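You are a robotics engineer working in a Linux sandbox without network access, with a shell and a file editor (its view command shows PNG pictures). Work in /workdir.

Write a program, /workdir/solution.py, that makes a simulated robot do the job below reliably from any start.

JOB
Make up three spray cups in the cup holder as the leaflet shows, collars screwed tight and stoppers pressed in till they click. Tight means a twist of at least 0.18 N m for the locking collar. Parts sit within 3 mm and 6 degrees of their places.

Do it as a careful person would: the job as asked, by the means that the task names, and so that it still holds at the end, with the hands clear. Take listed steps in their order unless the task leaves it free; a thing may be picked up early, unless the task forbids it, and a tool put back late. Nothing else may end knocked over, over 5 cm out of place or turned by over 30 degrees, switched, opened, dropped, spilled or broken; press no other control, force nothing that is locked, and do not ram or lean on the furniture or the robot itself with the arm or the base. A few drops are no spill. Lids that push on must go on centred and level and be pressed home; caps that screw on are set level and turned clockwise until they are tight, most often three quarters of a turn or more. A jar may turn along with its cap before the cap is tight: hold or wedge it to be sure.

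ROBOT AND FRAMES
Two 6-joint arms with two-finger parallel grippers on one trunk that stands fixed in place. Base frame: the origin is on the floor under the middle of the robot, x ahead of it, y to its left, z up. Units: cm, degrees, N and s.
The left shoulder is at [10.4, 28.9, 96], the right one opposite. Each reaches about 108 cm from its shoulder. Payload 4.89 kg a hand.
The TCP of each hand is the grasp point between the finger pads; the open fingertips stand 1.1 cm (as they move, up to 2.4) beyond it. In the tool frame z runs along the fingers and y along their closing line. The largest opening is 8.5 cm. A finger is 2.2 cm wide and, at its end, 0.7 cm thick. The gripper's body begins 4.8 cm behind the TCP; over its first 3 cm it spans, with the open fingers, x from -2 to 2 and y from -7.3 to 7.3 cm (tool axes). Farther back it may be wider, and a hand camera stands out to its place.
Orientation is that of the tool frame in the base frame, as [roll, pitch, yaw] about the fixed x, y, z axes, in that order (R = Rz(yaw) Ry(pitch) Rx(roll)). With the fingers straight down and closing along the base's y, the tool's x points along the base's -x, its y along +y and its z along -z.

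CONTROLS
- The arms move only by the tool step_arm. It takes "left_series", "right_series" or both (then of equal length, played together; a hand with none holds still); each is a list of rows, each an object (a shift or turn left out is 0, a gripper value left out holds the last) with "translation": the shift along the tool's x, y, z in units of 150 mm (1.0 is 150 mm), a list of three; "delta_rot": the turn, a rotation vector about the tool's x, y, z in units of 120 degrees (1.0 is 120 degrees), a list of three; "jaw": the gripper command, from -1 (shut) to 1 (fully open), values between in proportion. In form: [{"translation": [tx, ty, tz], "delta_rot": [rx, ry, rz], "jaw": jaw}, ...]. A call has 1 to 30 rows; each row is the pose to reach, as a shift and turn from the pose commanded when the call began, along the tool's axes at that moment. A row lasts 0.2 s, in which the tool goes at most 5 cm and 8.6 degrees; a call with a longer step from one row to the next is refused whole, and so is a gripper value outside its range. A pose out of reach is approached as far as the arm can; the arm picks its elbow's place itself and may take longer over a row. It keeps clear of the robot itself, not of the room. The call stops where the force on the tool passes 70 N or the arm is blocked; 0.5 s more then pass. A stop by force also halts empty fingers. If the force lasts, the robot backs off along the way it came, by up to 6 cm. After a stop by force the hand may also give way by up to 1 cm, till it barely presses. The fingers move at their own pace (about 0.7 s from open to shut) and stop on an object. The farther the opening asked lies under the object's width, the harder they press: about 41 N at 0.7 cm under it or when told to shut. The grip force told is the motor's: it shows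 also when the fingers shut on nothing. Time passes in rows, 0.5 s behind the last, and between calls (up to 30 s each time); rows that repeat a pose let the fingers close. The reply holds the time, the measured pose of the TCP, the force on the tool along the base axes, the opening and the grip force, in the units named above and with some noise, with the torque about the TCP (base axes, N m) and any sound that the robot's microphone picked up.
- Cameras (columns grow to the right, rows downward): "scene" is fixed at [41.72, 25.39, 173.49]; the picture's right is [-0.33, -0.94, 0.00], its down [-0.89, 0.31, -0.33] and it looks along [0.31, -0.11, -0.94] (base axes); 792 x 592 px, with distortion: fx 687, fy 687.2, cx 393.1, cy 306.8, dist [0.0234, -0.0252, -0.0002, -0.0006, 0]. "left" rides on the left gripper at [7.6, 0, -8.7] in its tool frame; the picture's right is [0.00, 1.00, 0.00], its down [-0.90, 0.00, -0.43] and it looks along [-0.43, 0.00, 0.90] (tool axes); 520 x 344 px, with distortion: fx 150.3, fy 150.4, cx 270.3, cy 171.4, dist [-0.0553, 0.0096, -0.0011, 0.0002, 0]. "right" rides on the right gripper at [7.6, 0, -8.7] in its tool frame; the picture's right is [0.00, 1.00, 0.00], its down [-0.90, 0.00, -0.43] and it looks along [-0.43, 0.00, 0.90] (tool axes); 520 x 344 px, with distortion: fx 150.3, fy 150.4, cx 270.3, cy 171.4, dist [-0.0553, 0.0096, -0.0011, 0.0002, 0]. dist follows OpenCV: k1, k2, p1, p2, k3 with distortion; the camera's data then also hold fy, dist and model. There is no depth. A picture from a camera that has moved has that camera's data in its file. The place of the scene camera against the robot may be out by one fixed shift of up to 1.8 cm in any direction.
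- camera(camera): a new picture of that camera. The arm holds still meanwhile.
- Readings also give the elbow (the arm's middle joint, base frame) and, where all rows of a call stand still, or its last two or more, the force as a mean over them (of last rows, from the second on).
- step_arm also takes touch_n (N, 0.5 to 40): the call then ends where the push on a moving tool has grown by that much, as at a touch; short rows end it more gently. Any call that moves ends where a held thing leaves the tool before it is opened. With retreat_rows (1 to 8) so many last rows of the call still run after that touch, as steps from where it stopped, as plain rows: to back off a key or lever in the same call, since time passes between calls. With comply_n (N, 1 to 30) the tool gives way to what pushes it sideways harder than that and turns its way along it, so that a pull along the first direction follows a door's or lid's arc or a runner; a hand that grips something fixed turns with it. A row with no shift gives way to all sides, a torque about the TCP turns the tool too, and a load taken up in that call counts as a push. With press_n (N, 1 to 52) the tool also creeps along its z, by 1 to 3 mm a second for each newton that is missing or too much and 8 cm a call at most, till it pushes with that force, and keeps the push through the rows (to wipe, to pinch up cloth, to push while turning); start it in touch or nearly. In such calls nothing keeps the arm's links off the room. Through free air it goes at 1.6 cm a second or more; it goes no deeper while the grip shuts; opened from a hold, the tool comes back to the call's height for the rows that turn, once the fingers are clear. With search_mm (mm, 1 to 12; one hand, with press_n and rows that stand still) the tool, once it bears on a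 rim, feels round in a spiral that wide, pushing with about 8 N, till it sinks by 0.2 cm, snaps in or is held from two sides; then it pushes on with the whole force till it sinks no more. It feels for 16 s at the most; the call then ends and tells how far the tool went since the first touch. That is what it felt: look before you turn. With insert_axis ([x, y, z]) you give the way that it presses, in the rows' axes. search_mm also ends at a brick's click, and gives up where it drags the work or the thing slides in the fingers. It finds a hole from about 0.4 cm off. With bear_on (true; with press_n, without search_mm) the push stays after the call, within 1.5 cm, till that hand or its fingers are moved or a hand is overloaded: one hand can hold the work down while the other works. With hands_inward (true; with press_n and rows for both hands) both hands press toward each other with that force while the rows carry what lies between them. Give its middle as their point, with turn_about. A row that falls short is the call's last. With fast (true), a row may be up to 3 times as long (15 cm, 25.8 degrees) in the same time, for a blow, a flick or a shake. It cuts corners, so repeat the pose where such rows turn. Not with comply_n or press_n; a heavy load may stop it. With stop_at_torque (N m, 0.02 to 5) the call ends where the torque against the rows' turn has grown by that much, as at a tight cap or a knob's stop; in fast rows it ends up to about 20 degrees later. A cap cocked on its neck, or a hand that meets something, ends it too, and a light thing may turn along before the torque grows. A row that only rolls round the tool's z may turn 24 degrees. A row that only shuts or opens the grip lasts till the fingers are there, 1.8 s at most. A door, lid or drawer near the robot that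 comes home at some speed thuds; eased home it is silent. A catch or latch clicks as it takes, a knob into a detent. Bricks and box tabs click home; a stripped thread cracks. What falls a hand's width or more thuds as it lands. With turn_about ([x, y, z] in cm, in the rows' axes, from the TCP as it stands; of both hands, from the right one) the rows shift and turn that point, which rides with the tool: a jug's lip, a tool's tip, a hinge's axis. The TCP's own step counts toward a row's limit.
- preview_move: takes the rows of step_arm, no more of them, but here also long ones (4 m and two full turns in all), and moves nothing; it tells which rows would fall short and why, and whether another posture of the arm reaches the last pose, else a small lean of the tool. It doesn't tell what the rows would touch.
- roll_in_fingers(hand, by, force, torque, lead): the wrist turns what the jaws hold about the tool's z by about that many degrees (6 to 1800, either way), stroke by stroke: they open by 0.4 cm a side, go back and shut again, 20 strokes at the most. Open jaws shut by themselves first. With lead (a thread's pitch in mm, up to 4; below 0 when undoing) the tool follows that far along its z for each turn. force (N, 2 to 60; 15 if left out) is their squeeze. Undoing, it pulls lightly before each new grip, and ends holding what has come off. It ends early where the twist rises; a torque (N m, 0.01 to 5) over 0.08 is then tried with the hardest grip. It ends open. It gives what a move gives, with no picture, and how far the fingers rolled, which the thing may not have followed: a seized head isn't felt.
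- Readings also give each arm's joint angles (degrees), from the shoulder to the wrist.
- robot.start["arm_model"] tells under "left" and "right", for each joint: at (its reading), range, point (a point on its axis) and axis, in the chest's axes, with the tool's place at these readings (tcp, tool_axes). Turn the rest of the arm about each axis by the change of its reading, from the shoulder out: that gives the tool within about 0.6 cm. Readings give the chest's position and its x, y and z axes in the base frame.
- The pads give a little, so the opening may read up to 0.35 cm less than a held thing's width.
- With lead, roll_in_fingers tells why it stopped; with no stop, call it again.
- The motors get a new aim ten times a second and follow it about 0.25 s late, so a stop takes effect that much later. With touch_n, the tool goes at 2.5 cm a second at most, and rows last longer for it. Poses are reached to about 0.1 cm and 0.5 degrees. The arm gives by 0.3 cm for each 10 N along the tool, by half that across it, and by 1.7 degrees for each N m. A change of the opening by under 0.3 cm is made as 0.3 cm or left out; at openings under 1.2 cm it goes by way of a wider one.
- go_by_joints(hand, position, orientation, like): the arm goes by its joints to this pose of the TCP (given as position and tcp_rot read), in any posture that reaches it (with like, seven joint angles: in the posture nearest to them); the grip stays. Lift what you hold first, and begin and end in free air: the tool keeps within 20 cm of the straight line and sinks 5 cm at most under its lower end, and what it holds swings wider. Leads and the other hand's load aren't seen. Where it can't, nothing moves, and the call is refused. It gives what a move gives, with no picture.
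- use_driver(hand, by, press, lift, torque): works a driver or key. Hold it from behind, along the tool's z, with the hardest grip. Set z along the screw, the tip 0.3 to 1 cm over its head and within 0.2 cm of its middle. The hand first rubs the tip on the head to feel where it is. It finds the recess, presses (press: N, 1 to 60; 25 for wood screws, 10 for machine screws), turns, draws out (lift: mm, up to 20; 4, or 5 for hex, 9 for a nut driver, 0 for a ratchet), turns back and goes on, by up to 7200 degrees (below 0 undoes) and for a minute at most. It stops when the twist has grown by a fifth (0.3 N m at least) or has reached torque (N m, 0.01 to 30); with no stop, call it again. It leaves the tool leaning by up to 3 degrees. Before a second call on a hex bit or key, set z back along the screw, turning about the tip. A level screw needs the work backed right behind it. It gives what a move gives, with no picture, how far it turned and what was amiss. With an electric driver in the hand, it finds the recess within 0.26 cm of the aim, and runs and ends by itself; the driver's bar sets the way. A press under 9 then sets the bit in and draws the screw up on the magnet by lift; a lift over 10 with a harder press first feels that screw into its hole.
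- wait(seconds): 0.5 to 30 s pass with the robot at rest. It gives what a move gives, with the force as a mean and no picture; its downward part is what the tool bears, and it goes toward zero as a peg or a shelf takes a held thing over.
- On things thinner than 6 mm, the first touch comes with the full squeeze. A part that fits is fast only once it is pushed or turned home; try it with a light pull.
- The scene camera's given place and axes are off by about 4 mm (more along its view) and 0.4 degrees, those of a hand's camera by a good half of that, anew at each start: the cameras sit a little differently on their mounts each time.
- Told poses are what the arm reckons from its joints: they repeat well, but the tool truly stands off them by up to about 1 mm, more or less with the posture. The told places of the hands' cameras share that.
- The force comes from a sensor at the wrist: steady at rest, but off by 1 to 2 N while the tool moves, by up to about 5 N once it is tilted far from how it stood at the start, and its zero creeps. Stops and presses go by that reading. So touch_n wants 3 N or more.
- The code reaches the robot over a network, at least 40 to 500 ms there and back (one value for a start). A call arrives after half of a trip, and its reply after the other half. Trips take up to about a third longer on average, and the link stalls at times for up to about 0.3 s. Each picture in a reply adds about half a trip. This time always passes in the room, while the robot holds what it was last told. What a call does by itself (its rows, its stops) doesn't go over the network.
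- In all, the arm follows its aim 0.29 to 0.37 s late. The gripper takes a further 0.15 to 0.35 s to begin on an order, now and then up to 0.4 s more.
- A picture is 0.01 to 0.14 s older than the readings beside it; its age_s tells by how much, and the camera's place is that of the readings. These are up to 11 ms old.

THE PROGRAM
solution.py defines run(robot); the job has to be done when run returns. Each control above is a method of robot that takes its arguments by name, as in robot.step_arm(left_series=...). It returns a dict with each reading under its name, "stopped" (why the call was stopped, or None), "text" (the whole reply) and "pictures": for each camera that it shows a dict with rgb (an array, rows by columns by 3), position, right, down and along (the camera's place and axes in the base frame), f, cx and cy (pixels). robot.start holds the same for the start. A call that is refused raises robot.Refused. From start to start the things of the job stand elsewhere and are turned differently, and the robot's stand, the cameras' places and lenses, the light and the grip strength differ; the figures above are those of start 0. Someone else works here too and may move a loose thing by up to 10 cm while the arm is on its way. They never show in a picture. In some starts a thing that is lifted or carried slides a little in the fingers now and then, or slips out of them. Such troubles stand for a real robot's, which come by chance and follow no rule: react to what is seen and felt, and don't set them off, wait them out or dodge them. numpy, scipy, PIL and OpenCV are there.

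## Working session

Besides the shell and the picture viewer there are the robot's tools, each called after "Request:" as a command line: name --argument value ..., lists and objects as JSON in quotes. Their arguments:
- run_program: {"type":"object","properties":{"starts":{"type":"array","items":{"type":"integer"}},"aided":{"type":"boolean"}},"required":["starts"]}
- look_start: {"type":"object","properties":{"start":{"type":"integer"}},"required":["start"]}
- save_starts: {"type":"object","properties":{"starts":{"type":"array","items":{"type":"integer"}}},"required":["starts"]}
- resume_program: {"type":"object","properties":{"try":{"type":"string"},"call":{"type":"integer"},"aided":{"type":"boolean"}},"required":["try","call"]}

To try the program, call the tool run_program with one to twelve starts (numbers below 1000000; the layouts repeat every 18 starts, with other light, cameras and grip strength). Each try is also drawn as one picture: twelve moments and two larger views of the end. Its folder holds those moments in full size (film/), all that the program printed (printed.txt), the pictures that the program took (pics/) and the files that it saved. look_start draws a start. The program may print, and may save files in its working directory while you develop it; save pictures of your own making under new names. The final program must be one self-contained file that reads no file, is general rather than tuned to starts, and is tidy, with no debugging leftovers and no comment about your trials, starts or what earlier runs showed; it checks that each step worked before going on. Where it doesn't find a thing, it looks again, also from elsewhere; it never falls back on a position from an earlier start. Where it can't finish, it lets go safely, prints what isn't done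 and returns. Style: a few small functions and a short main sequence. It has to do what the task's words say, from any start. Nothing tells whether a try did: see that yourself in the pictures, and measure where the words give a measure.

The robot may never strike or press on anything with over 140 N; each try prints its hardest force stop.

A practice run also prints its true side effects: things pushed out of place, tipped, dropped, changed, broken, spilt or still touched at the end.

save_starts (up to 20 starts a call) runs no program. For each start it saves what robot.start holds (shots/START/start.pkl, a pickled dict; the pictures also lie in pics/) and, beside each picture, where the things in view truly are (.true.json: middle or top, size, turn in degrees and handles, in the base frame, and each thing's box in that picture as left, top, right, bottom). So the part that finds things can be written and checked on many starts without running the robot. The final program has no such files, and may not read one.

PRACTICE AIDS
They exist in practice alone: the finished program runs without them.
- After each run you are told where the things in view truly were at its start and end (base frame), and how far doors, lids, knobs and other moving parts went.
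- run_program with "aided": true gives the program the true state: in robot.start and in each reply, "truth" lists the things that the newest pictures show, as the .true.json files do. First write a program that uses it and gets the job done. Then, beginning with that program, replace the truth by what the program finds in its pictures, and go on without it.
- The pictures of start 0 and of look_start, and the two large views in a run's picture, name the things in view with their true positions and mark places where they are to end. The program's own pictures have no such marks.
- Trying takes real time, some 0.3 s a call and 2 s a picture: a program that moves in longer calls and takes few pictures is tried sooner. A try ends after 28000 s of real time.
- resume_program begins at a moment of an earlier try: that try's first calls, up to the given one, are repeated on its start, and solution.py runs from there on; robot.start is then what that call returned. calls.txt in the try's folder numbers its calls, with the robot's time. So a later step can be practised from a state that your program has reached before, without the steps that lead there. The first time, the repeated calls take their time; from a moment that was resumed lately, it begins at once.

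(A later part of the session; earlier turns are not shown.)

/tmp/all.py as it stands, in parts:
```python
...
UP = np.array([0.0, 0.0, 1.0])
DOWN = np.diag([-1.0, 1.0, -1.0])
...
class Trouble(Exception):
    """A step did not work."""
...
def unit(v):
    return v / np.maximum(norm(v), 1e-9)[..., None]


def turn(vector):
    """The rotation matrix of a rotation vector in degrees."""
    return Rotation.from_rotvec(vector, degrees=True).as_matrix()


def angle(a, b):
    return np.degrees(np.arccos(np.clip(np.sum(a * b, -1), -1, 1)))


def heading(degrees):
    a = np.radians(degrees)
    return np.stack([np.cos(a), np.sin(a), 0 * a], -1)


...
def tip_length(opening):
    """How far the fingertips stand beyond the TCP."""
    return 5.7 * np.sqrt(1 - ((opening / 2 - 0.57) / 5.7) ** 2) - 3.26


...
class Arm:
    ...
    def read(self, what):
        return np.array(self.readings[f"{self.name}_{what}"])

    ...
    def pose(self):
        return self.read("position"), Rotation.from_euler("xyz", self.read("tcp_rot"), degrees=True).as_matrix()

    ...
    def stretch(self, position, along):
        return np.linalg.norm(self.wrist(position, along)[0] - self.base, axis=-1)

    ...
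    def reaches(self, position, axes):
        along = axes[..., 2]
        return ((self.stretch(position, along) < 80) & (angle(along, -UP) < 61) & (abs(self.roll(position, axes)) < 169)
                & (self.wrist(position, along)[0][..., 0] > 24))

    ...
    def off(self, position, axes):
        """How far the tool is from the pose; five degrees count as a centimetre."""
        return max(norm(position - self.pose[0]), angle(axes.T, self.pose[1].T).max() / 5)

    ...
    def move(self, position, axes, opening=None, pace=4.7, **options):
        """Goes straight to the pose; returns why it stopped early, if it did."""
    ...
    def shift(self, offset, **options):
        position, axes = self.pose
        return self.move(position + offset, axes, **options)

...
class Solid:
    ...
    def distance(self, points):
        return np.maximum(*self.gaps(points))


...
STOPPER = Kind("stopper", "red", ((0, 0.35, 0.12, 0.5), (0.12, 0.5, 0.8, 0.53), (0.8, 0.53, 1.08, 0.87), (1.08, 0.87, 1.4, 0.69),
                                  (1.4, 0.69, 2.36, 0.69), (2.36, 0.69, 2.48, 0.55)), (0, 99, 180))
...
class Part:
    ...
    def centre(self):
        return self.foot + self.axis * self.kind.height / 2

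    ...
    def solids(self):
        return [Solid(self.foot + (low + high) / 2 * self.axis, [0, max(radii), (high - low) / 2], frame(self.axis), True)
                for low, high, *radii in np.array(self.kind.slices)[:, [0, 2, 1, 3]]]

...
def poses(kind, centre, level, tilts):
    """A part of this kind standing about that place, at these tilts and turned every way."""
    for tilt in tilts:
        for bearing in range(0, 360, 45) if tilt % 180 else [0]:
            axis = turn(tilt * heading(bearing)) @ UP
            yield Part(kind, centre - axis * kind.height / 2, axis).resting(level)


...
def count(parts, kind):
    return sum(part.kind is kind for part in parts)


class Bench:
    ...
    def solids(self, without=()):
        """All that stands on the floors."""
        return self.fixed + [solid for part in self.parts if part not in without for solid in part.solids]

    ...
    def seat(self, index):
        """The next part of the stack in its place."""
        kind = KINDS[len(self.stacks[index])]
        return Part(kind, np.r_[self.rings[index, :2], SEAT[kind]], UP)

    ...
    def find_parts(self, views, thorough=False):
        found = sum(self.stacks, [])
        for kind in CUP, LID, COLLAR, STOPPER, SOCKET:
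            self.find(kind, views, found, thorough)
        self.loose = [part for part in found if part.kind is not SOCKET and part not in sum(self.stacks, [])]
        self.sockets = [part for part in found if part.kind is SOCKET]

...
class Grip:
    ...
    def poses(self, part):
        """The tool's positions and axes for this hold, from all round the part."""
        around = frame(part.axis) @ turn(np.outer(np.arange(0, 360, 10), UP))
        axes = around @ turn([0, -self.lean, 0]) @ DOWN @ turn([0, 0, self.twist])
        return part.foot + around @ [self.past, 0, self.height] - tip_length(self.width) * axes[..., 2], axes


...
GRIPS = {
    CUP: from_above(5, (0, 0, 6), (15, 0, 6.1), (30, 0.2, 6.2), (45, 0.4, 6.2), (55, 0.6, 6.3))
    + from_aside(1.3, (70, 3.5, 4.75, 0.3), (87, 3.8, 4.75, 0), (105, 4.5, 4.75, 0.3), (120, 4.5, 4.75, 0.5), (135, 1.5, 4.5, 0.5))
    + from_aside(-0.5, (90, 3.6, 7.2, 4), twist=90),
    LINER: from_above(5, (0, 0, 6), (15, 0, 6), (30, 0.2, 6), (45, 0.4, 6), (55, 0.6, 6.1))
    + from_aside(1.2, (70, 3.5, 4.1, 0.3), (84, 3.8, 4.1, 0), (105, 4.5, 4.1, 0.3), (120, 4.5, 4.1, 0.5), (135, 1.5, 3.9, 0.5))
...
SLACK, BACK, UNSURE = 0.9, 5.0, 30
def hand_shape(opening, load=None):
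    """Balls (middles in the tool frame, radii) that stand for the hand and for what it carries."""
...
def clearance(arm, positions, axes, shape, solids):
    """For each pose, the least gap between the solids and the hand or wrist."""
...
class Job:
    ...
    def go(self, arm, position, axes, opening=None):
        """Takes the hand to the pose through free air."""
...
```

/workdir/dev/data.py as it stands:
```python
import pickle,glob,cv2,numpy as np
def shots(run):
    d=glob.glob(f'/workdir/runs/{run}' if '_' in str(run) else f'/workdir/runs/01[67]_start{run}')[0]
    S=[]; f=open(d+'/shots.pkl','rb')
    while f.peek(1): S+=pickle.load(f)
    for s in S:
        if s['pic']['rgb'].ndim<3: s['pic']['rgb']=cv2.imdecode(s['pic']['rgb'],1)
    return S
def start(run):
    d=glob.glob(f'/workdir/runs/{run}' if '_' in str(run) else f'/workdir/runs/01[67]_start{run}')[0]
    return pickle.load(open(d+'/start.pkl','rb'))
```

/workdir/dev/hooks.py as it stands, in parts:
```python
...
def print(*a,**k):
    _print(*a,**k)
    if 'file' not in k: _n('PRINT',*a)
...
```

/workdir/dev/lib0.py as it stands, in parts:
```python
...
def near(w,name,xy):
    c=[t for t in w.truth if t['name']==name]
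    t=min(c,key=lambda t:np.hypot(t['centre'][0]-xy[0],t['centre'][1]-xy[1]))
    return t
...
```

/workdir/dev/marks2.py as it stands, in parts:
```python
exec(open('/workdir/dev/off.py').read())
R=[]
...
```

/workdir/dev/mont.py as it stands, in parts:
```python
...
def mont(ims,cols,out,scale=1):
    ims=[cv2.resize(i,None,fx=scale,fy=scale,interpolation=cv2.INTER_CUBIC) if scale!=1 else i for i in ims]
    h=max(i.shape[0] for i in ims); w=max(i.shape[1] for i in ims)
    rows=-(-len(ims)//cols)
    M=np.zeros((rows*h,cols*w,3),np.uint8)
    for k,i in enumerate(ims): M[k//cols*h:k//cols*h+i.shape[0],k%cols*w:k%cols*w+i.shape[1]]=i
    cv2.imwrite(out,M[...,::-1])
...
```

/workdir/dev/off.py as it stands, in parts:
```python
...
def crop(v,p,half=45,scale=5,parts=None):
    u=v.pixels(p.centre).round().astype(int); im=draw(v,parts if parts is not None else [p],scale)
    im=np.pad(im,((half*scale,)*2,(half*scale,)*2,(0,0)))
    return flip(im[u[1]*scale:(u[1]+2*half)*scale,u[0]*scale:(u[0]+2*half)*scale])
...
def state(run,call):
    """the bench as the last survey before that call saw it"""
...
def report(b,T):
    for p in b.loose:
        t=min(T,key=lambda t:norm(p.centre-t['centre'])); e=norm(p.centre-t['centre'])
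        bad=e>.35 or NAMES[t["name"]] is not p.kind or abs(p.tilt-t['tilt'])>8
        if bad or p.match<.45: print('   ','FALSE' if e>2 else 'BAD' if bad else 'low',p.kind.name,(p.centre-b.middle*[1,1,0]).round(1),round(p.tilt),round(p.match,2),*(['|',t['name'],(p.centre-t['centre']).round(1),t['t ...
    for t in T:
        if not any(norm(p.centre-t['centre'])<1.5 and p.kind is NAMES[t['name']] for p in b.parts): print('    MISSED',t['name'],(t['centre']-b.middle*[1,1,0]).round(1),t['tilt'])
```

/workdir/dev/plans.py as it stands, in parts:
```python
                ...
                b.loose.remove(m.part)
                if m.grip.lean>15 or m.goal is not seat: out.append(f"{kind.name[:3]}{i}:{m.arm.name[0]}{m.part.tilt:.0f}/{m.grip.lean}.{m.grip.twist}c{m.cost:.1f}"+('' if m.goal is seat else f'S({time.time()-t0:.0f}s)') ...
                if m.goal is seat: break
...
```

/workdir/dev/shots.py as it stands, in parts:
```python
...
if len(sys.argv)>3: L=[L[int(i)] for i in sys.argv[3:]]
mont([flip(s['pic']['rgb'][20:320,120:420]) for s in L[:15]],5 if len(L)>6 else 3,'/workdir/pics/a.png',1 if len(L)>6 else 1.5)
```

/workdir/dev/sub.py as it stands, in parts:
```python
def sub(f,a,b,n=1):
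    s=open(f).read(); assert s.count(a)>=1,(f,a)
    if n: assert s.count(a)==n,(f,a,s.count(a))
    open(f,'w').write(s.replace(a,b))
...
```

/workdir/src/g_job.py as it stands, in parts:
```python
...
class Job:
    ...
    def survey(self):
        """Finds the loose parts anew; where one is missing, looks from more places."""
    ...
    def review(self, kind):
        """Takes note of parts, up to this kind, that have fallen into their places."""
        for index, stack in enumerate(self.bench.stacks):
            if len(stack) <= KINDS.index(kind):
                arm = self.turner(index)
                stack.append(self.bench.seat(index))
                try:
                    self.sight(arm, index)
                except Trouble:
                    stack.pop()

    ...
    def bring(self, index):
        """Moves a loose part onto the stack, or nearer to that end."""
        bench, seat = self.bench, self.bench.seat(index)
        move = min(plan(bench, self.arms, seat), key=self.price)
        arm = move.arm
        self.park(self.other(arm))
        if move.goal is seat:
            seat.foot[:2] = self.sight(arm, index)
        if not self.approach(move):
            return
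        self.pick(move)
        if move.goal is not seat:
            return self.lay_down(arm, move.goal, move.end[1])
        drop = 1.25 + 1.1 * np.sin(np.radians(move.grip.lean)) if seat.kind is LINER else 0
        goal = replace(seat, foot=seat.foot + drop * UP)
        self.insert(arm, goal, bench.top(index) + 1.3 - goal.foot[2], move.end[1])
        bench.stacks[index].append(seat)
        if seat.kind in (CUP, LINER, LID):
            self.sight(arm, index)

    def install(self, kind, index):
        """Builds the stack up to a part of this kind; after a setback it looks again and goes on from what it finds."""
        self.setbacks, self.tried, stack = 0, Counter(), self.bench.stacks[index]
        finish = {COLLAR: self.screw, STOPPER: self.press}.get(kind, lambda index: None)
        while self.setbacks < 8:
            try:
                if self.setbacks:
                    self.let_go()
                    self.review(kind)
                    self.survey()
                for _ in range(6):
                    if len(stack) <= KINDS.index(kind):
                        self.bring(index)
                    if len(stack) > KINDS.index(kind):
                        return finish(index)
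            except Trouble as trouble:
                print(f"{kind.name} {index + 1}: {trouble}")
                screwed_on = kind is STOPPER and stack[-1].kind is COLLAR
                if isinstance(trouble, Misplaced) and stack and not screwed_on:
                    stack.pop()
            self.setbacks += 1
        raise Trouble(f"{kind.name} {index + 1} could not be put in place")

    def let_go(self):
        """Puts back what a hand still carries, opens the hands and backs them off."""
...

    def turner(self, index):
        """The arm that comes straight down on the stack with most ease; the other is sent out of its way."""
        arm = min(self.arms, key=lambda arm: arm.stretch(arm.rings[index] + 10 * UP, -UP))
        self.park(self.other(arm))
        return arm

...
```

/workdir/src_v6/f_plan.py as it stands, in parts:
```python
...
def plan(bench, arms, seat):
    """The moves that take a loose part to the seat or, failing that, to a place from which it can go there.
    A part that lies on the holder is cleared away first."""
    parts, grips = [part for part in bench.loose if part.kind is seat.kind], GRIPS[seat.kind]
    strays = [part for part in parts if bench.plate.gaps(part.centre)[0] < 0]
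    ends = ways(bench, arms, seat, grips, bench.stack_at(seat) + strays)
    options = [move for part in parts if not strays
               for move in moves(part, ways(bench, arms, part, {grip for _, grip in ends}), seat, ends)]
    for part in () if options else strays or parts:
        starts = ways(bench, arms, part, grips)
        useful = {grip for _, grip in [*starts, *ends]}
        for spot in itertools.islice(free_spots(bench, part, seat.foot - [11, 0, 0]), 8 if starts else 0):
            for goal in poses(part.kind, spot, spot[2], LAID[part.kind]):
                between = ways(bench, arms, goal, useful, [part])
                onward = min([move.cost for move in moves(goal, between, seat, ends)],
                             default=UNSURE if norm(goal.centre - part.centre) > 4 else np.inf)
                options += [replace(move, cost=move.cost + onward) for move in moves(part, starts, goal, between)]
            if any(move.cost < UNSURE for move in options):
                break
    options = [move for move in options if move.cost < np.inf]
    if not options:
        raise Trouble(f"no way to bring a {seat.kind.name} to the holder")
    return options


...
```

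```bash
cd /workdir && cat > /tmp/t.py <<'EOF'
import glob,re,collections
S=collections.defaultdict(list)
for f in sorted(glob.glob('runs/02[789]_start*/log.txt')+glob.glob('runs/03*_start*/log.txt')):
    L=[l for l in open(f) if l.startswith('#')]
    for i,l in enumerate(L):
        if 'PLAN' in l and 'STAGE' not in l:
            m=re.search(r'PLAN (\w+) .*?\] (\d+) (\w+) lean (\S+) h (\S+)',l); n=0
            for x in L[i+1:]:
                if 'PLAN' in x or 'PRINT' in x: break
                n+='lowered' in x
            if n: S[m[1],int(m[4])].append(n)
for k in sorted(S): print(k,len(S[k]),sorted(collections.Counter(S[k]).items()))
EOF
python /tmp/t.py
cat > /tmp/t.py <<'EOF'
exec(open('/workdir/dev/off.py').read())
r,b,V,T=state('029_start310',763); b.find_parts(V); report(b,T)
p=b.loose[0]; print(p.centre-b.middle,p.axis,b.middle,[len(s) for s in b.stacks],b.leaflet.distance(p.centre))
arms=list(r.arms.values())
for arm in arms:
  for grip in GRIPS[STOPPER]:
    positions, axes = grip.poses(p)
    free = arm.reaches(positions, axes) & arm.reaches(positions + 8 * UP, axes)
    free &= arm.reaches(positions - BACK * axes[..., 2], axes) & (abs(axes[:, 2, 1]) < 0.5)
    if not free.any(): continue
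    positions, axes = positions[free], axes[free]
    shape = hand_shape(grip.width + SLACK) + [0, 0, tip_length(grip.width) - tip_length(grip.width + SLACK), 0]
    print(arm.name,grip,'stacks',clearance(arm,positions,axes,shape,b.solids([p])[2:]).max().round(2),'leaflet',clearance(arm,positions,axes,shape,[b.leaflet]).max().round(2),'floors',clearance(arm,positions,axes,shape,b.floors).max().round(2))
mont([crop(v,p,half=70,scale=3) for v in V[:8]],4,'pics/a.png')
EOF
python /tmp/t.py
```

```text
('collar', 0) 70 [(1, 44), (2, 4), (3, 8), (4, 11), (6, 1), (9, 2)]
('collar', 15) 24 [(1, 12), (2, 2), (3, 2), (4, 1), (6, 1), (9, 6)]
('collar', 30) 7 [(1, 4), (2, 1), (9, 2)]
('cup', 0) 75 [(1, 75)]
('cup', 15) 12 [(1, 12)]
('cup', 30) 10 [(1, 10)]
('cup', 45) 1 [(1, 1)]
('cup', 55) 6 [(1, 6)]
('lid', 0) 67 [(1, 62), (2, 1), (3, 3), (21, 1)]
('lid', 15) 20 [(1, 19), (4, 1)]
('lid', 30) 8 [(1, 8)]
('liner', 0) 76 [(1, 76)]
('liner', 15) 10 [(1, 10)]
('liner', 30) 10 [(1, 10)]
('liner', 55) 5 [(1, 5)]
('stopper', 0) 22 [(1, 21), (3, 1)]
('stopper', 15) 18 [(1, 18)]
('stopper', 30) 5 [(1, 5)]
('stopper', 45) 45 [(1, 26), (2, 1), (3, 8), (4, 2), (5, 1), (6, 1), (9, 3), (11, 1), (12, 2)]
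[ 5.54  1.97 -2.28] [ 0.6   0.78 -0.16] [72.84 -0.99 77.25] [4, 5, 5] 6.437705405409149
left Grip(lean=45, past=-0.2, height=1.55, width=1.4, twist=0, cost=1.5) stacks -0.38 leaflet 0.36 floors -0.21
left Grip(lean=45, past=-0.2, height=1.55, width=1.4, twist=180, cost=1.5) stacks -0.38 leaflet -3.04 floors -1.49
left Grip(lean=99, past=np.float64(0.4479220884557461), height=2.45, width=1.4, twist=0, cost=0) stacks 0.59 leaflet 4.06 floors -0.33
left Grip(lean=99, past=np.float64(0.4479220884557461), height=2.45, width=1.4, twist=180, cost=0) stacks 0.59 leaflet 4.06 floors -0.33
left Grip(lean=99, past=np.float64(0.4479220884557461), height=1.5, width=1.75, twist=0, cost=0.3) stacks -0.09 leaflet 4.54 floors -0.28
left Grip(lean=99, past=np.float64(0.4479220884557461), height=1.5, width=1.75, twist=180, cost=0.3) stacks -0.09 leaflet 4.54 floors -0.28
left Grip(lean=99, past=np.float64(0.4479220884557461), height=0.5, width=1.75, twist=0, cost=0.6) stacks -0.87 leaflet 5.13 floors -0.13
left Grip(lean=99, past=np.float64(0.4479220884557461), height=0.5, width=1.75, twist=180, cost=0.6) stacks -0.87 leaflet 5.13 floors -0.13
left Grip(lean=75, past=np.float64(0.3352990503872272), height=0.3, width=1.75, twist=0, cost=0.6) stacks -0.4 leaflet 5.02 floors -0.6
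left Grip(lean=75, past=np.float64(0.3352990503872272), height=0.3, width=1.75, twist=180, cost=0.6) stacks -0.4 leaflet 3.39 floors -0.6
left Grip(lean=120, past=np.float64(0.07000000000000017), height=1.9, width=1.75, twist=0, cost=0.5) stacks -2.0 leaflet 4.9 floors -0.3
left Grip(lean=120, past=np.float64(0.07000000000000017), height=1.9, width=1.75, twist=180, cost=0.5) stacks -1.13 leaflet 4.9 floors -0.3
left Grip(lean=140, past=np.float64(-0.22264888743087574), height=1.6, width=1.75, twist=0, cost=0.5) stacks -2.46 leaflet 5.31 floors -0.25
left Grip(lean=140, past=np.float64(-0.22264888743087574), height=1.6, width=1.75, twist=180, cost=0.5) stacks -2.46 leaflet 5.31 floors -0.25
left Grip(lean=99, past=np.float64(0.5279220884557461), height=1.24, width=2.5, twist=90, cost=2) stacks -0.92 leaflet 4.84 floors -0.54
left Grip(lean=99, past=np.float64(0.5279220884557461), height=1.24, width=2.5, twist=270, cost=2) stacks -0.92 leaflet 4.43 floors -0.54
right Grip(lean=99, past=np.float64(0.4479220884557461), height=2.45, width=1.4, twist=0, cost=0) stacks 0.59 leaflet 4.06 floors -0.29
right Grip(lean=99, past=np.float64(0.4479220884557461), height=2.45, width=1.4, twist=180, cost=0) stacks 0.96 leaflet 4.06 floors -0.29
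right Grip(lean=99, past=np.float64(0.4479220884557461), height=1.5, width=1.75, twist=0, cost=0.3) stacks 0.03 leaflet 4.54 floors -0.2
right Grip(lean=99, past=np.float64(0.4479220884557461), height=1.5, width=1.75, twist=180, cost=0.3) stacks 0.03 leaflet 4.54 floors -0.2
right Grip(lean=99, past=np.float64(0.4479220884557461), height=0.5, width=1.75, twist=0, cost=0.6) stacks -0.7 leaflet 5.13 floors -0.04
right Grip(lean=99, past=np.float64(0.4479220884557461), height=0.5, width=1.75, twist=180, cost=0.6) stacks -0.7 leaflet 5.13 floors -0.04
right Grip(lean=120, past=np.float64(0.07000000000000017), height=1.9, width=1.75, twist=0, cost=0.5) stacks -1.89 leaflet 4.9 floors -0.26
right Grip(lean=120, past=np.float64(0.07000000000000017), height=1.9, width=1.75, twist=180, cost=0.5) stacks -0.83 leaflet 4.9 floors -0.26
right Grip(lean=140, past=np.float64(-0.22264888743087574), height=1.6, width=1.75, twist=0, cost=0.5) stacks -2.46 leaflet 5.31 floors -0.25
right Grip(lean=140, past=np.float64(-0.22264888743087574), height=1.6, width=1.75, twist=180, cost=0.5) stacks -2.46 leaflet 5.31 floors -0.25
right Grip(lean=99, past=np.float64(0.5279220884557461), height=1.24, width=2.5, twist=90, cost=2) stacks -0.29 leaflet 4.84 floors -0.5
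right Grip(lean=99, past=np.float64(0.5279220884557461), height=1.24, width=2.5, twist=270, cost=2) stacks -0.29 leaflet 4.84 floors -0.5
```

View /workdir/pics/a.png

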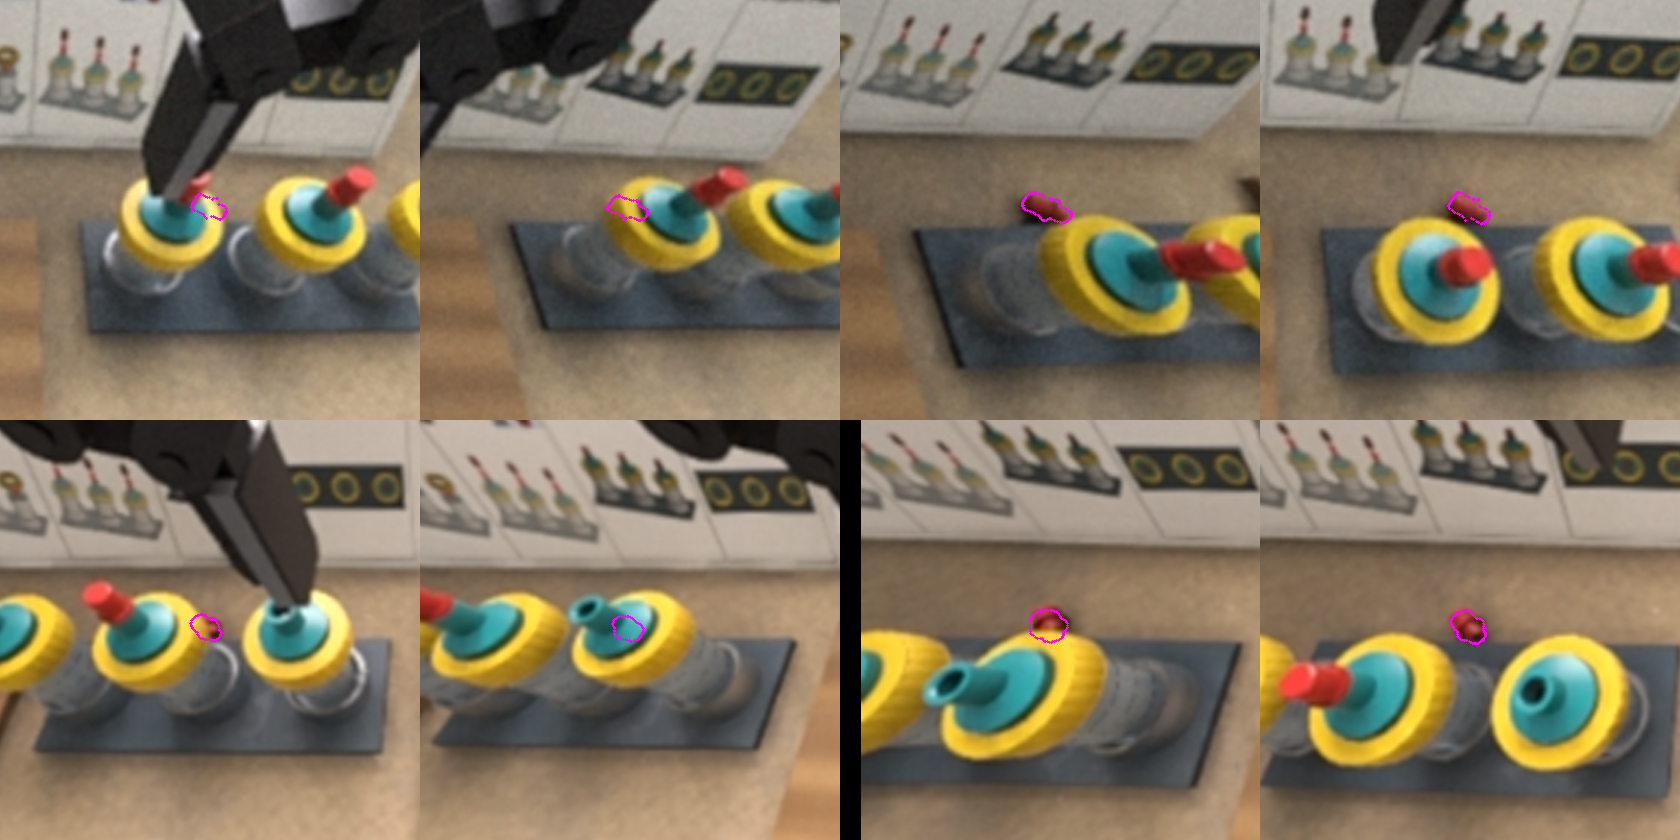

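```bash
cd /workdir && for f in $(grep -l DROP runs/*/log.txt); do echo "== $f"; grep '^#' $f | grep -A12 DROP | grep 'DROP\|PLAN\|PRINT\|ADOPT\|STRAY\|UNSEEN' | cut -c1-110 | awk '/DROP/{n=0; printf "\n  %s %s ->", $5,$6; next} n<3{n++; $1=$2=$3=""; printf " |%s", substr($0,1,52)}'; echo; done 2>&1 | sed 's/PRINT [a-z]* [0-9]: stopped in row[^|]*//; s/  */ /g' | cut -c1-170 | head -90
```

```text
== runs/021_start100/log.txt

 cup 6.0 -> | PRINT cup 3: the part slipped out | UNSEEN outer cup [ 8.75 11.69 76.3 ] 87 | PRINT cup 3: no way to bring a cup to the holder
== runs/021_start101/log.txt

 cup -1.0 -> | PRINT cup 2: the part slipped out | PLAN cup [69.4 28.27 78.89] 0 left lean 0 h 6 tw 
 liner -1.0 -> | PRINT liner 2: the part slipped out | PLAN liner [82.1 20.15 76.22] 84 left lean 84 h 3 | PLAN liner [62.42 6.95 76.11] 84 left lean 30 h 6
 liner 2.5 -> | PRINT liner 3: the part slipped out | STRAY cup liner [-6.93 10.07 76.7 ] err [-0.04 -0 | PLAN liner [65.96 8.95 76.8 ] 94 left lean 45 h 6
 lid 6.0 -> | PRINT lid 2: the part slipped out | PLAN lid [ 62.76 -38.31 77.09] 0 right lean 0 h 2 | PLAN lid [64.86 -2.75 75.96] 0 right lean 0 h 2.6
 lid 6.0 -> | PRINT lid 1: the part slipped out | PLAN lid [65.4 -4.36 75.97] 0 right lean 0 h 2.6 | PLAN collar [ 71.37 -29.52 76.02] 0 right lean 0 
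== runs/021_start102/log.txt

 cup 9.0 -> | PRINT cup 1: the part slipped out | PLAN cup [71.75 32.83 78.88] 0 left lean 15 h 6.1 | PLAN cup [74.75 8.94 76.31] 87 left lean 30 h 6.2
 cup 4.0 -> | PRINT cup 2: the part slipped out | PLAN cup [70.51 2.94 76.31] 87 right lean 30 h 6. | PLAN cup [70.02 49.1 76.22] 87 left lean 105 h 4.
 cup -1.0 -> | PRINT cup 3: the part slipped out | PLAN liner [81.99 43.53 78.63] 0 left lean 15 h 6
 lid 6.0 -> | PRINT lid 1: the part slipped out | STRAY strainer lid [ -2.35 -14.31 76.6 ] err [0.0 | PRINT lid 1: no way to bring a lid to the holder
 collar 2.5 -> | PRINT collar 3: the part slipped out | PLAN collar [ 81.33 -15.87 75.96] 0 right lean 15
 collar 9.0 -> | PRINT collar 3: the part slipped out | UNSEEN locking collar [-7.35 2.59 76. ] 26 | PLAN collar [74.27 8.11 74.73] 0 left lean 0 h 0.
 collar 4.0 -> | PRINT collar 3: the part slipped out | STRAY locking collar [-3.95 7.09 78. ] err [ 0.09 | UNSEEN locking collar [-8.15 4.89 74.8 ] 180
== runs/021_start103/log.txt

 cup -1.0 -> | PRINT cup 3: the part slipped out | PLAN liner [72.12 34.03 78.63] 1 left lean 0 h 6 
 liner 2.5 -> | PRINT liner 2: the part slipped out | PLAN liner [59.48 0.81 76.16] 84 right lean 30 h 
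 liner 2.5 -> | PRINT liner 2: the part slipped out | PLAN liner [53.75 10.55 76.14] 84 right lean 30 h | PLAN liner [75.6 18.23 77.39] 57 left lean 55 h 6
 lid 6.0 -> | PRINT lid 2: the part slipped out | STRAY strainer lid [-6.5 -3.27 76.3 ] err [0.03 0 | PLAN lid [ 57.71 -20.66 77.09] 0 right lean 0 h 2
 lid -1.0 -> | PRINT lid 2: the part slipped out | STRAY strainer lid [ 0. -0.07 83.4 ] err [0.05 0. | STRAY strainer lid [-6.5 -3.27 76.3 ] err [0.05 0
 collar 1.0 -> | PRINT collar 2: the part slipped out | PLAN collar [ 67.5 -19.56 75.94] 0 right lean 0 h
== runs/021_start104/log.txt

 liner -1.0 -> | PRINT liner 1: the part slipped out | PLAN liner [78.05 18.89 78.61] 0 left lean 0 h 6 
 liner -1.0 -> | PRINT liner 2: the part slipped out | PLAN liner [77.99 27. 78.63] 0 left lean 0 h 6 tw
 liner 1.0 -> | PRINT liner 3: the part slipped out | PLAN liner [78.32 15.54 77.26] 85 left lean 30 h | PRINT liner 3: no clear way for the left arm
 liner -1.0 -> | PRINT liner 3: the part slipped out | PLAN lid [ 67.98 -28.62 77.07] 0 right lean 0 h 2
 stopper -1.0 -> | PRINT stopper 2: the part slipped out | STRAY spout stopper [-0.12 -0.12 85.7 ] err [0.11 | PLAN stopper [77.91 -1.04 86.07] 180 left lean 14
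 stopper 4.0 -> | PRINT stopper 1: the part slipped out | PLAN stopper [ 88.07 -15.89 74.95] 99 right lean | PLAN stopper [67.19 -8.77 74.85] 99 left lean 45 
== runs/021_start105/log.txt

 cup -1.0 -> | PRINT cup 1: the part slipped out | PLAN cup [65.02 18.63 78.86] 0 left lean 0 h 6 tw
 cup -1.0 -> | PRINT cup 3: the part slipped out | PLAN liner [74.26 37.67 78.68] 0 left lean 0 h 6 
 liner -1.0 -> | PRINT liner 3: the part slipped out | PLAN lid [ 62.69 -29.5 77.09] 0 right lean 0 h 2.
 lid -1.0 -> | PRINT lid 2: the part slipped out | STRAY strainer lid [ 0.14 0.01 83.4 ] err [0.01 0 | PLAN lid [73.01 -0.99 83.52] 0 left lean 0 h 2.6 
 collar 4.0 -> | PRINT collar 2: the part slipped out | STRAY locking collar [-6.66 -4.49 75.3 ] err [-0. | PLAN collar [ 71.3 -29.5 75.91] 0 right lean 0 h 
== runs/021_start106/log.txt

 cup -1.0 -> | PRINT cup 1: the part slipped out | PLAN cup [69.3 40.54 78.77] 0 left lean 0 h 6 tw 
 liner 1.0 -> | PRINT liner 1: the part slipped out | PLAN liner [77.67 39.92 78.6 ] 0 left lean 0 h 6 | PLAN liner [75.97 26.16 78.63] 0 left lean 0 h 6 
 liner 2.5 -> | PRINT liner 2: the part slipped out | PLAN liner [69.32 14.59 76.21] 84 right lean 30 h | PLAN liner [68.91 -3.03 76.21] 84 left lean 30 h 
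 liner 4.0 -> | PRINT liner 3: the part slipped out | PLAN liner [68.58 16.29 76.17] 84 left lean 30 h 
 liner 1.0 -> | PRINT liner 3: the part slipped out | UNSEEN cup liner [ 1.09 8.81 83.9 ] 35 | PRINT liner 3: no way to bring a liner to the hol
== runs/021_start107/log.txt

 liner -1.0 -> | PRINT liner 3: the part slipped out | PLAN lid [ 72.02 -33.08 76.96] 0 right lean 15 h 
 collar -1.0 -> | PRINT collar 1: the part slipped out | STRAY locking collar [ 0.05 -8.76 82.5 ] err [ 0. | PLAN collar [83.14 -4.79 82.48] 0 right lean 0 h 
== runs/021_start108/log.txt

 cup -1.0 -> | PRINT cup 1: the part slipped out | PLAN cup [74.82 45.18 78.85] 0 left lean 0 h 6 tw
 cup 2.5 -> | PRINT cup 2: the part slipped out | UNSEEN outer cup [-2.28 1.19 81. ] 0 | PLAN cup [71.1 37.48 78.87] 0 left lean 0 h 6 tw 
 cup 6.0 -> | PRINT cup 2: the part slipped out | STRAY outer cup [ 4.62 -5.01 77.3 ] err [ 0.06 -0 | PLAN cup [69.51 3.59 76.35] 87 left lean 30 h 6.2
== runs/021_start109/log.txt

 cup 4.0 -> | PRINT cup 1: the part slipped out | PLAN cup [75.09 37.5 78.89] 0 left lean 0 h 6 tw | PLAN cup [62.81 3.98 76.36] 87 left lean 30 h 6.2
 cup 6.0 -> | PRINT cup 2: the part slipped out | PLAN cup [64.73 -1.32 76.29] 87 left lean 45 h 6.
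 cup 9.0 -> | PRINT cup 2: the part slipped out | PLAN cup [58.07 14.51 76.38] 87 right lean 30 h 6 | PLAN cup [54.54 44.21 76.3 ] 87 left lean 87 h 3.
 liner 9.0 -> | PRINT liner 3: the part slipped out | PRINT liner 3: no way to bring a liner to the hol | PRINT liner 3: no way to bring a liner to the hol
== runs/021_start110/log.txt

 cup 6.0 -> | PRINT cup 2: the part slipped out | PLAN cup [56.4 -1.27 76.22] 87 right lean 30 h 6. | PLAN cup [52.92 41.67 76.23] 87 left lean 87 h 3.
 lid 4.0 -> | PRINT lid 3: the part slipped out | STRAY strainer lid [-6.83 5.77 75.9 ] err [ 0.14 | PLAN lid [61.24 9.64 75.94] 1 left lean 0 h 2.6 t
 collar 9.0 -> | PRINT collar 3: the part slipped out | PLAN collar [ 66.26 -24.61 75.93] 0 right lean 0 
 collar -1.0 -> | PRINT collar 2: the part slipped out | STRAY locking collar [-0.03 -0.03 82.5 ] err [ 0. | PLAN collar [67.99 3.88 82.39] 0 left lean 0 h 0.
== runs/021_start111/log.txt

 cup 9.0 -> | PRINT cup 1: the part slipped out | PLAN cup [60.81 21.86 78.82] 0 left lean 0 h 6 tw | PLAN cup [55.63 5.47 76.28] 87 left lean 30 h 6.2
 liner -1.0 -> | PRINT liner 1: the part slipped out | PLAN liner [71.72 24.84 78.69] 0 left lean 0 h 6 
 lid 9.0 -> | PRINT lid 2: the part slipped out | PLAN lid [60.4 -3.35 75.88] 0 left lean 0 h 2.6 t | PLAN lid [ 53.54 -38.68 76.32] 30 right lean 0 h 
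 collar -1.0 -> | PRINT collar 3: the part slipped out | STRAY locking collar [ 0.04 8.84 82.5 ] err [ 0.0 | PLAN collar [67.91 12.82 82.47] 0 left lean 0 h 0
```

```bash
cd /workdir && cat dev/rebuild.py | head -30; cat dev/cases.py | head -50; for r in 021_start106 021_start108 021_start109 021_start102 021_start100 021_start104; do echo == $r; grep '^#' runs/$r/log.txt | tail -7 | cut -c1-150; done
```

```text
# rebuilds shots.pkl from pics/ and log.txt
import sys,glob,json,re,pickle,cv2,numpy as np
for run in sys.argv[1:]:
    d='/workdir/runs/'+run; F=[f for f in sorted(glob.glob(d+'/pics/*.png')) if '/000_' not in f]
    st=pickle.load(open('/workdir/runs/019_start48/start.pkl','rb')); last={}; S=[]; lines=open(d+'/log.txt').read().split('\n')
    for i,l in enumerate(lines):
        m=re.match(r"(\d+) t\S+ r\d+ ([LR]) \d+ .*?(\[[^\]]*\]) (\[[^\]]*\]) F .* o (\S+) (\S+)",l)
        if m:
            h={'L':'left','R':'right'}[m[2]]; last.update({h+'_position':eval(m[3]),h+'_tcp_rot':eval(m[4]),h+'_opening':float(m[5]),h+'_finger_force':float(m[6])})
        m=re.match(r"(\d+) camera (\w+) shot (\d+)",l)
        if m:
            f=F[int(m[3])]; pic=json.load(open(f[:-4]+'.json')); pic['rgb']=cv2.imencode('.png',cv2.imread(f)[...,::-1])[1]
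            nxt=lines[i+1].split()[3] if lines[i+1].startswith('#') else ''
            S.append(dict(last,pic=pic,cam=m[2],n=int(m[1]),tag='set_up' if int(m[1])<=48 else {'load':'check_load','PRINT':'approach','FOUND':'survey','':'survey','PLAN':'lay_down'}.get(nxt,nxt)))
    pickle.dump(S,open(d+'/shots.pkl','wb')); pickle.dump(st,open(d+'/start.pkl','wb'))
exec(open('/workdir/dev/off.py').read())
import pickle
CASES=[(100,169),(101,269),(102,421),(102,575),(102,626),(102,684),(102,813),(103,400),(103,440),(103,645),(104,241),(104,673),(105,368),(105,601),(106,390),(107,501),(108,164),(108,270),(109,338),(110,380),(111,407),(111,479)]
out={}
for s,c in CASES:
    r,b,V,T=state(f'021_start{s}',c); t0=time.time(); b.find_parts(V,len(V)>8)
    print(s,c,len(V),[len(x) for x in b.stacks],b.middle[:2],round(time.time()-t0)); report(b,T)
== 021_start106
# t1075 c609 review 2 1
# t1106 c632 FOUND cup:0 liner:0 lid:3 collar:3 stopper:3 sock 3 minmatch 0.78
# t1116 c635 review 2 1
# t1116 c635 UNSEEN cup liner [ 1.09  8.81 83.9 ] 35
# t1116 c635 PRINT liner 3: no way to bring a liner to the holder
# t1116 c635 PRINT Not finished: liner 3 could not be put in place
# END MB 223
== 021_start108
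# t586 c383 STRAY outer cup [ 4.62 -5.01 77.3 ] err [ 0.06  0.01 -0.05] tilt 87/88 0.56
# t586 c383 PRINT cup 3: no way to bring a cup to the holder
# t618 c401 FOUND cup:1 liner:3 lid:3 collar:3 stopper:3 sock 4 minmatch 0.54
# t618 c401 STRAY outer cup [ 4.62 -5.01 77.3 ] err [ 0.07  0.02 -0.01] tilt 88/88 0.55
# t618 c401 PRINT cup 3: no way to bring a cup to the holder
# t618 c401 PRINT Not finished: cup 3 could not be put in place
# END MB 221
== 021_start109
# t735 c411 PRINT liner 3: no way to bring a liner to the holder
# t766 c429 FOUND cup:0 liner:1 lid:3 collar:3 stopper:3 sock 3 minmatch 0.53
# t766 c429 PRINT liner 3: no way to bring a liner to the holder
# t798 c447 FOUND cup:0 liner:1 lid:3 collar:3 stopper:3 sock 5 minmatch 0.53
# t798 c447 PRINT liner 3: no way to bring a liner to the holder
# t798 c447 PRINT Not finished: liner 3 could not be put in place
# END MB 211
== 021_start102
# t1597 c908 PRINT collar 1: no way to bring a collar to the holder
# t1633 c927 FOUND cup:0 liner:0 lid:0 collar:1 stopper:3 sock 1 minmatch 0.53
# t1633 c927 PRINT collar 1: no way to bring a collar to the holder
# t1662 c945 FOUND cup:0 liner:0 lid:0 collar:1 stopper:3 sock 1 minmatch 0.47
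# t1662 c945 PRINT collar 1: no way to bring a collar to the holder
# t1662 c945 PRINT Not finished: collar 1 could not be put in place
# END MB 218
== 021_start100
# t878 c541 review 0 1
# t880 c543 review 1 1
# t890 c548 review 2 0
# t890 c548 UNSEEN outer cup [ 8.75 11.69 76.3 ] 87
# t890 c548 PRINT cup 3: no way to bring a cup to the holder
# t890 c548 PRINT Not finished: cup 3 could not be put in place
# END MB 228
== 021_start104
# t1437 c786 PLAN stopper [67.19 -8.77 74.85] 99 left lean 45 h 1.55 tw 0 cost 5.3 | tilt 54 roll -107 -> [77.75 -9.7  85.69] tilt 45 roll -6 
# t1452 c794 approach True 0.85 err [-0.06  0.    0.11] tilt 99/99
# t1460 c798 picked 0.03 18.0
# t1467 c802 load err [-0.18  0.06  0.  ] tilt 0/2
# t1472 c803 lowered short 0.04 F [0.1 0.7 2.1] 
# t1488 c811 pressed
# END MB 201
```

```bash
cd /workdir && cat >> src/f_plan.py <<'EOF'


def strokes(bench, arm, centre, top, reach, without):
    """Clear, level strokes of the shut fingertips over the centre and under the top that push what lies there into the open:
    the cost of each, and the tool's first and last pose."""
    shape, solids = hand_shape(0), bench.solids(without) + bench.floors
    leans = turn([0 * UP, *15 * heading(np.arange(0, 360, 90))])
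    for way in heading(np.arange(0, 360, 30)) @ bench.plate.axes.T:
        spot = centre + 6 * way
        room = min(4, *(solid.gaps(spot)[0] for solid in solids if solid.round), bench.plate.gaps(spot)[0],
                   bench.leaflet.distance(spot), bench.wall.distance(spot), spot[0] - bench.front - 6)
        axes = np.concatenate([leans @ np.c_[way, np.cross(UP, way), UP] @ turn(yaw * UP) @ DOWN for yaw in (0, 90, 180, 270)])
        for rise in np.linspace(0, top - centre[2], 5) if room > 0 else ():
            line = centre + rise * UP + np.linspace(-reach, reach / 2, 8)[:, None, None] * way - tip_length(0) * axes[..., 2]
            gaps = np.min([clearance(arm, positions, axes, shape, solids) * arm.reaches(positions, axes) for positions in line], 0)
            best = gaps.argmax()
            if gaps[best] > 0.1:
                yield rise + way[0] - room / 2, (line[0, best], axes[best]), (line[-1, best], axes[best])
EOF
cat > /tmp/e.py <<'EOF'
exec(open('/workdir/dev/sub.py').read())
sub(P,'''    options = [move for move in options if move.cost < np.inf]
    if not options:
        raise Trouble(f"no way to bring a {seat.kind.name} to the holder")
    return options
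''','''    return [move for move in options if move.cost < np.inf]
''')
sub(J,'''        move = min(plan(bench, self.arms, seat), key=self.price)
        arm = move.arm
''','''        move = min(plan(bench, self.arms, seat), key=self.price, default=None)
        if not move:
            for part in [part for part in bench.loose if part.kind is seat.kind]:
                size = max(part.kind.radius, part.kind.height / 2)
                self.shove(np.r_[part.centre[:2], part.lowest + 0.3], part.centre[2] + 0.5, size + 1.8, [part])
            raise Trouble(f"no way to bring a {seat.kind.name} to the holder")
        arm = move.arm
''')
sub(J,'''    def install(self, kind, index):
''','''    def shove(self, *target):
        """Pushes what can't be gripped, or can't be seen, into the open."""
        arm = self.nearest(target[0])
        options = list(strokes(self.bench, arm, *target))
        if options:
            _, start, end = min(options, key=lambda option: option[0] + 1.5 * self.setbacks * self.dice.random())
            self.go(arm, *start, 0)
            arm.move(*end, pace=0.5, touch_n=9)
            arm.shift(0.4 * unit(start[0] - end[0]))

    def recover(self, kind):
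        """Looks at everything anew. A missing cup or liner may lie on the holder, where it hardly shows: that is raked."""
        self.let_go()
        self.review(kind)
        self.survey()
        if kind.colour == "pale" and count(self.bench.parts, kind) < 3:
            for point in np.linspace(*self.bench.rings[::2], 5):
                self.shove(point + 0.5 * UP, 85.5, 8, ())
            self.review(kind)
            self.survey()

    def install(self, kind, index):
''')
sub(J,'''                    self.let_go()
                    self.review(kind)
                    self.survey()
''','''                    self.recover(kind)
''')
sub(J,'''    def turner(self, index):
        """The arm that comes straight down on the stack with most ease; the other is sent out of its way."""
        arm = min(self.arms, key=lambda arm: arm.stretch(arm.rings[index] + 10 * UP, -UP))
''','''    def nearest(self, point):
        """The arm that comes straight down on the point with most ease; the other is sent out of its way."""
        arm = min(self.arms, key=lambda arm: arm.stretch(point + 10 * UP, -UP))
''')
sub(J,'self.turner(index)','self.nearest(self.bench.rings[index])',3)
EOF
python /tmp/e.py
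cat > /tmp/t.py <<'EOF'
exec(open('/workdir/dev/off.py').read())
def show(b,arm,*t):
    t0=time.time(); O=sorted(strokes(b,arm,*t),key=lambda o:o[0]); print('  ',arm.name,len(O),f'{time.time()-t0:.0f}s',*[f"| {c:.1f} {s[0]-b.middle*[1,1,0]}>{(e[0]-s[0])[:2]} lean {angle(s[1][:,2],-UP):.0f}" for c,s,e in O[:3]])
for run,c in ('029_start310',763),('029_start314',260),('021_start106',390),('021_start108',164),('021_start108',401),('021_start109',447),('021_start100',169),('021_start102',421),('021_start102',945):
    r,b,V,T=state(run,c); b.find_parts(V,len(V)>8); print(run,c,[len(s) for s in b.stacks]); report(b,T)
    arms=list(r.arms.values()); near=lambda p:min(arms,key=lambda a:a.stretch(p+10*UP,-UP))
    i=min(range(3),key=lambda i:len(b.stacks[i])); seat=b.seat(i)
    if count(b.parts,seat.kind)<3:
        for p in np.linspace(*b.rings[::2],5): show(b,near(p),p+.5*UP,85.5,8,())
    elif not plan(b,arms,seat):
        for part in [p for p in b.loose if p.kind is seat.kind]:
            print('  ',part.kind.name,part.centre-b.middle*[1,1,0],part.tilt)
            show(b,near(part.centre),np.r_[part.centre[:2],part.lowest+.3],part.centre[2]+.5,max(part.kind.radius,part.kind.height/2)+1.8,[part])
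    else: print('   has a way')
EOF
time python /tmp/t.py
```

```text
029_start310 763 [4, 5, 5]
   stopper [ 5.54  1.97 74.97] 98.99681974330505
   left 1 1s | 0.5 [ 6.18  5.01 77.8 ]>[-0.02 -4.56] lean 15
029_start314 260 [2, 2, 1]
    MISSED cup liner [-0.4  4.6 80.8] 13
   right 18 2s | 4.1 [ 7.95 -8.84 85.97]>[-12.     0.07] lean 0 | 4.6 [ 3.99 -1.89 85.97]>[ -6.06 -10.36] lean 0 | 4.6 [ 6.9  -4.84 85.97]>[-10.43  -5.94] lean 0
   right 24 1s | 0.2 [ 7.98 -4.44 82.1 ]>[-12.     0.07] lean 0 | 0.7 [ 6.93 -0.44 82.1 ]>[-10.43  -5.94] lean 0 | 0.7 [ 6.88 -8.44 82.1 ]>[-10.36   6.06] lean 0
   left 12 1s | 4.1 [ 8.   -0.04 85.97]>[-12.     0.07] lean 0 | 4.6 [ 6.95  3.96 85.97]>[-10.43  -5.94] lean 0 | 4.6 [ 6.91 -4.04 85.97]>[-10.36   6.06] lean 0
   left 24 1s | 0.2 [ 8.02  4.35 82.1 ]>[-12.     0.07] lean 0 | 0.7 [ 6.97  8.36 82.1 ]>[-10.43  -5.94] lean 0 | 0.7 [ 6.93  0.36 82.1 ]>[-10.36   6.06] lean 0
   left 18 1s | 4.1 [ 8.05  8.75 85.97]>[-12.     0.07] lean 0 | 4.6 [ 4.01  1.85 85.97]>[-5.94 10.43] lean 0 | 4.6 [ 7.   12.76 85.97]>[-10.43  -5.94] lean 0
021_start106 390 [2, 2, 1]
    MISSED cup liner [ 1.1  8.8 83.9] 35
   right 18 2s | 4.1 [ 8.   -8.8  85.97]>[-12.    -0.01] lean 0 | 4.6 [ 4.   -1.87 85.97]>[ -5.99 -10.4 ] lean 0 | 4.6 [  6.93 -12.8   85.97]>[-10.4    5.99] lean 0
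   right 22 1s | 0.2 [ 8.  -4.4 82.1]>[-12.    -0.01] lean 0 | 0.7 [ 6.93 -8.4  82.1 ]>[-10.4    5.99] lean 0 | 2.1 [ 7.38 -4.4  83.95]>[-12.    -0.01] lean 15
   left 12 1s | 4.1 [ 8.    0.   85.97]>[-12.    -0.01] lean 0 | 4.6 [ 6.93 -4.   85.97]>[-10.4    5.99] lean 0 | 4.6 [ 6.93  4.   85.97]>[-10.39  -6.01] lean 0
   left 24 1s | 0.2 [ 8.   4.4 82.1]>[-12.    -0.01] lean 0 | 0.7 [ 6.93  0.4  82.1 ]>[-10.4    5.99] lean 0 | 0.7 [ 6.92  8.4  82.1 ]>[-10.39  -6.01] lean 0
   left 18 1s | 4.1 [ 8.    8.8  85.97]>[-12.    -0.01] lean 0 | 4.6 [ 4.    1.87 85.97]>[-6.01 10.39] lean 0 | 4.6 [ 6.93  4.8  85.97]>[-10.4    5.99] lean 0
021_start108 164 [1, 0, 0]
    MISSED outer cup [-2.3  1.2 81. ] 0
   left 18 1s | 4.1 [ 7.37 -8.81 85.89]>[-12.     0.01] lean 15 | 4.6 [ 4.   -1.88 85.97]>[ -6.01 -10.39] lean 0 | 4.6 [ 6.92 -4.18 85.89]>[-10.4   -5.99] lean 15
   left 24 1s | -1.8 [ 8.   -3.78 80.08]>[-12.     0.01] lean 15 | 0.2 [ 8.   -3.78 82.02]>[-12.     0.01] lean 15 | 0.3 [-8.   -3.77 80.08]>[12.   -0.01] lean 15
   left 29 1s | -1.8 [ 7.38 -0.01 80.08]>[-12.     0.01] lean 15 | -1.2 [ 6.93  3.99 80.16]>[-10.4   -5.99] lean 0 | 0.2 [ 7.38 -0.01 82.02]>[-12.     0.01] lean 15
   left 30 1s | -1.8 [ 8.    4.39 80.16]>[-12.     0.01] lean 0 | -1.2 [ 6.93  8.39 80.16]>[-10.4   -5.99] lean 0 | -1.2 [ 6.93  0.39 80.16]>[-10.39   6.01] lean 0
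   left 45 1s | -1.8 [ 8.01  8.79 80.16]>[-12.     0.01] lean 0 | -1.2 [ 4.    1.87 80.16]>[-5.99 10.4 ] lean 0 | -1.2 [ 6.94 12.79 80.16]>[-10.4   -5.99] lean 0
021_start108 401 [1, 1, 0]
    BAD stopper [  5.4 -28.5  76.6] 180 0.55 | spout stopper [-0.   0.   0.2] 0
   cup [ 4.69 -4.98 77.29] 87.70604549925322
   left 0 1s
021_start109 447 [2, 2, 1]
    BAD stopper [  5.4 -28.5  76.5] 180 0.57 | spout stopper [0.  0.  0.1] 0
   has a way
021_start100 169 [1, 1, 0]
    low cup [ 8.7 11.6 76.3] 87 0.41 | outer cup [-0.1 -0.   0. ] 87
   has a way
021_start102 421 [2, 3, 3]
    BAD stopper [  5.4 -28.6  76.5] 180 0.51 | spout stopper [ 0.1 -0.   0.1] 0
   has a way
021_start102 945 [3, 4, 4]
    BAD stopper [  5.4 -28.5  76.5] 180 0.48 | spout stopper [ 0.1 -0.   0.1] 0
   has a way
real	2m6.713s
user	2m5.161s
sys	0m0.565s
```

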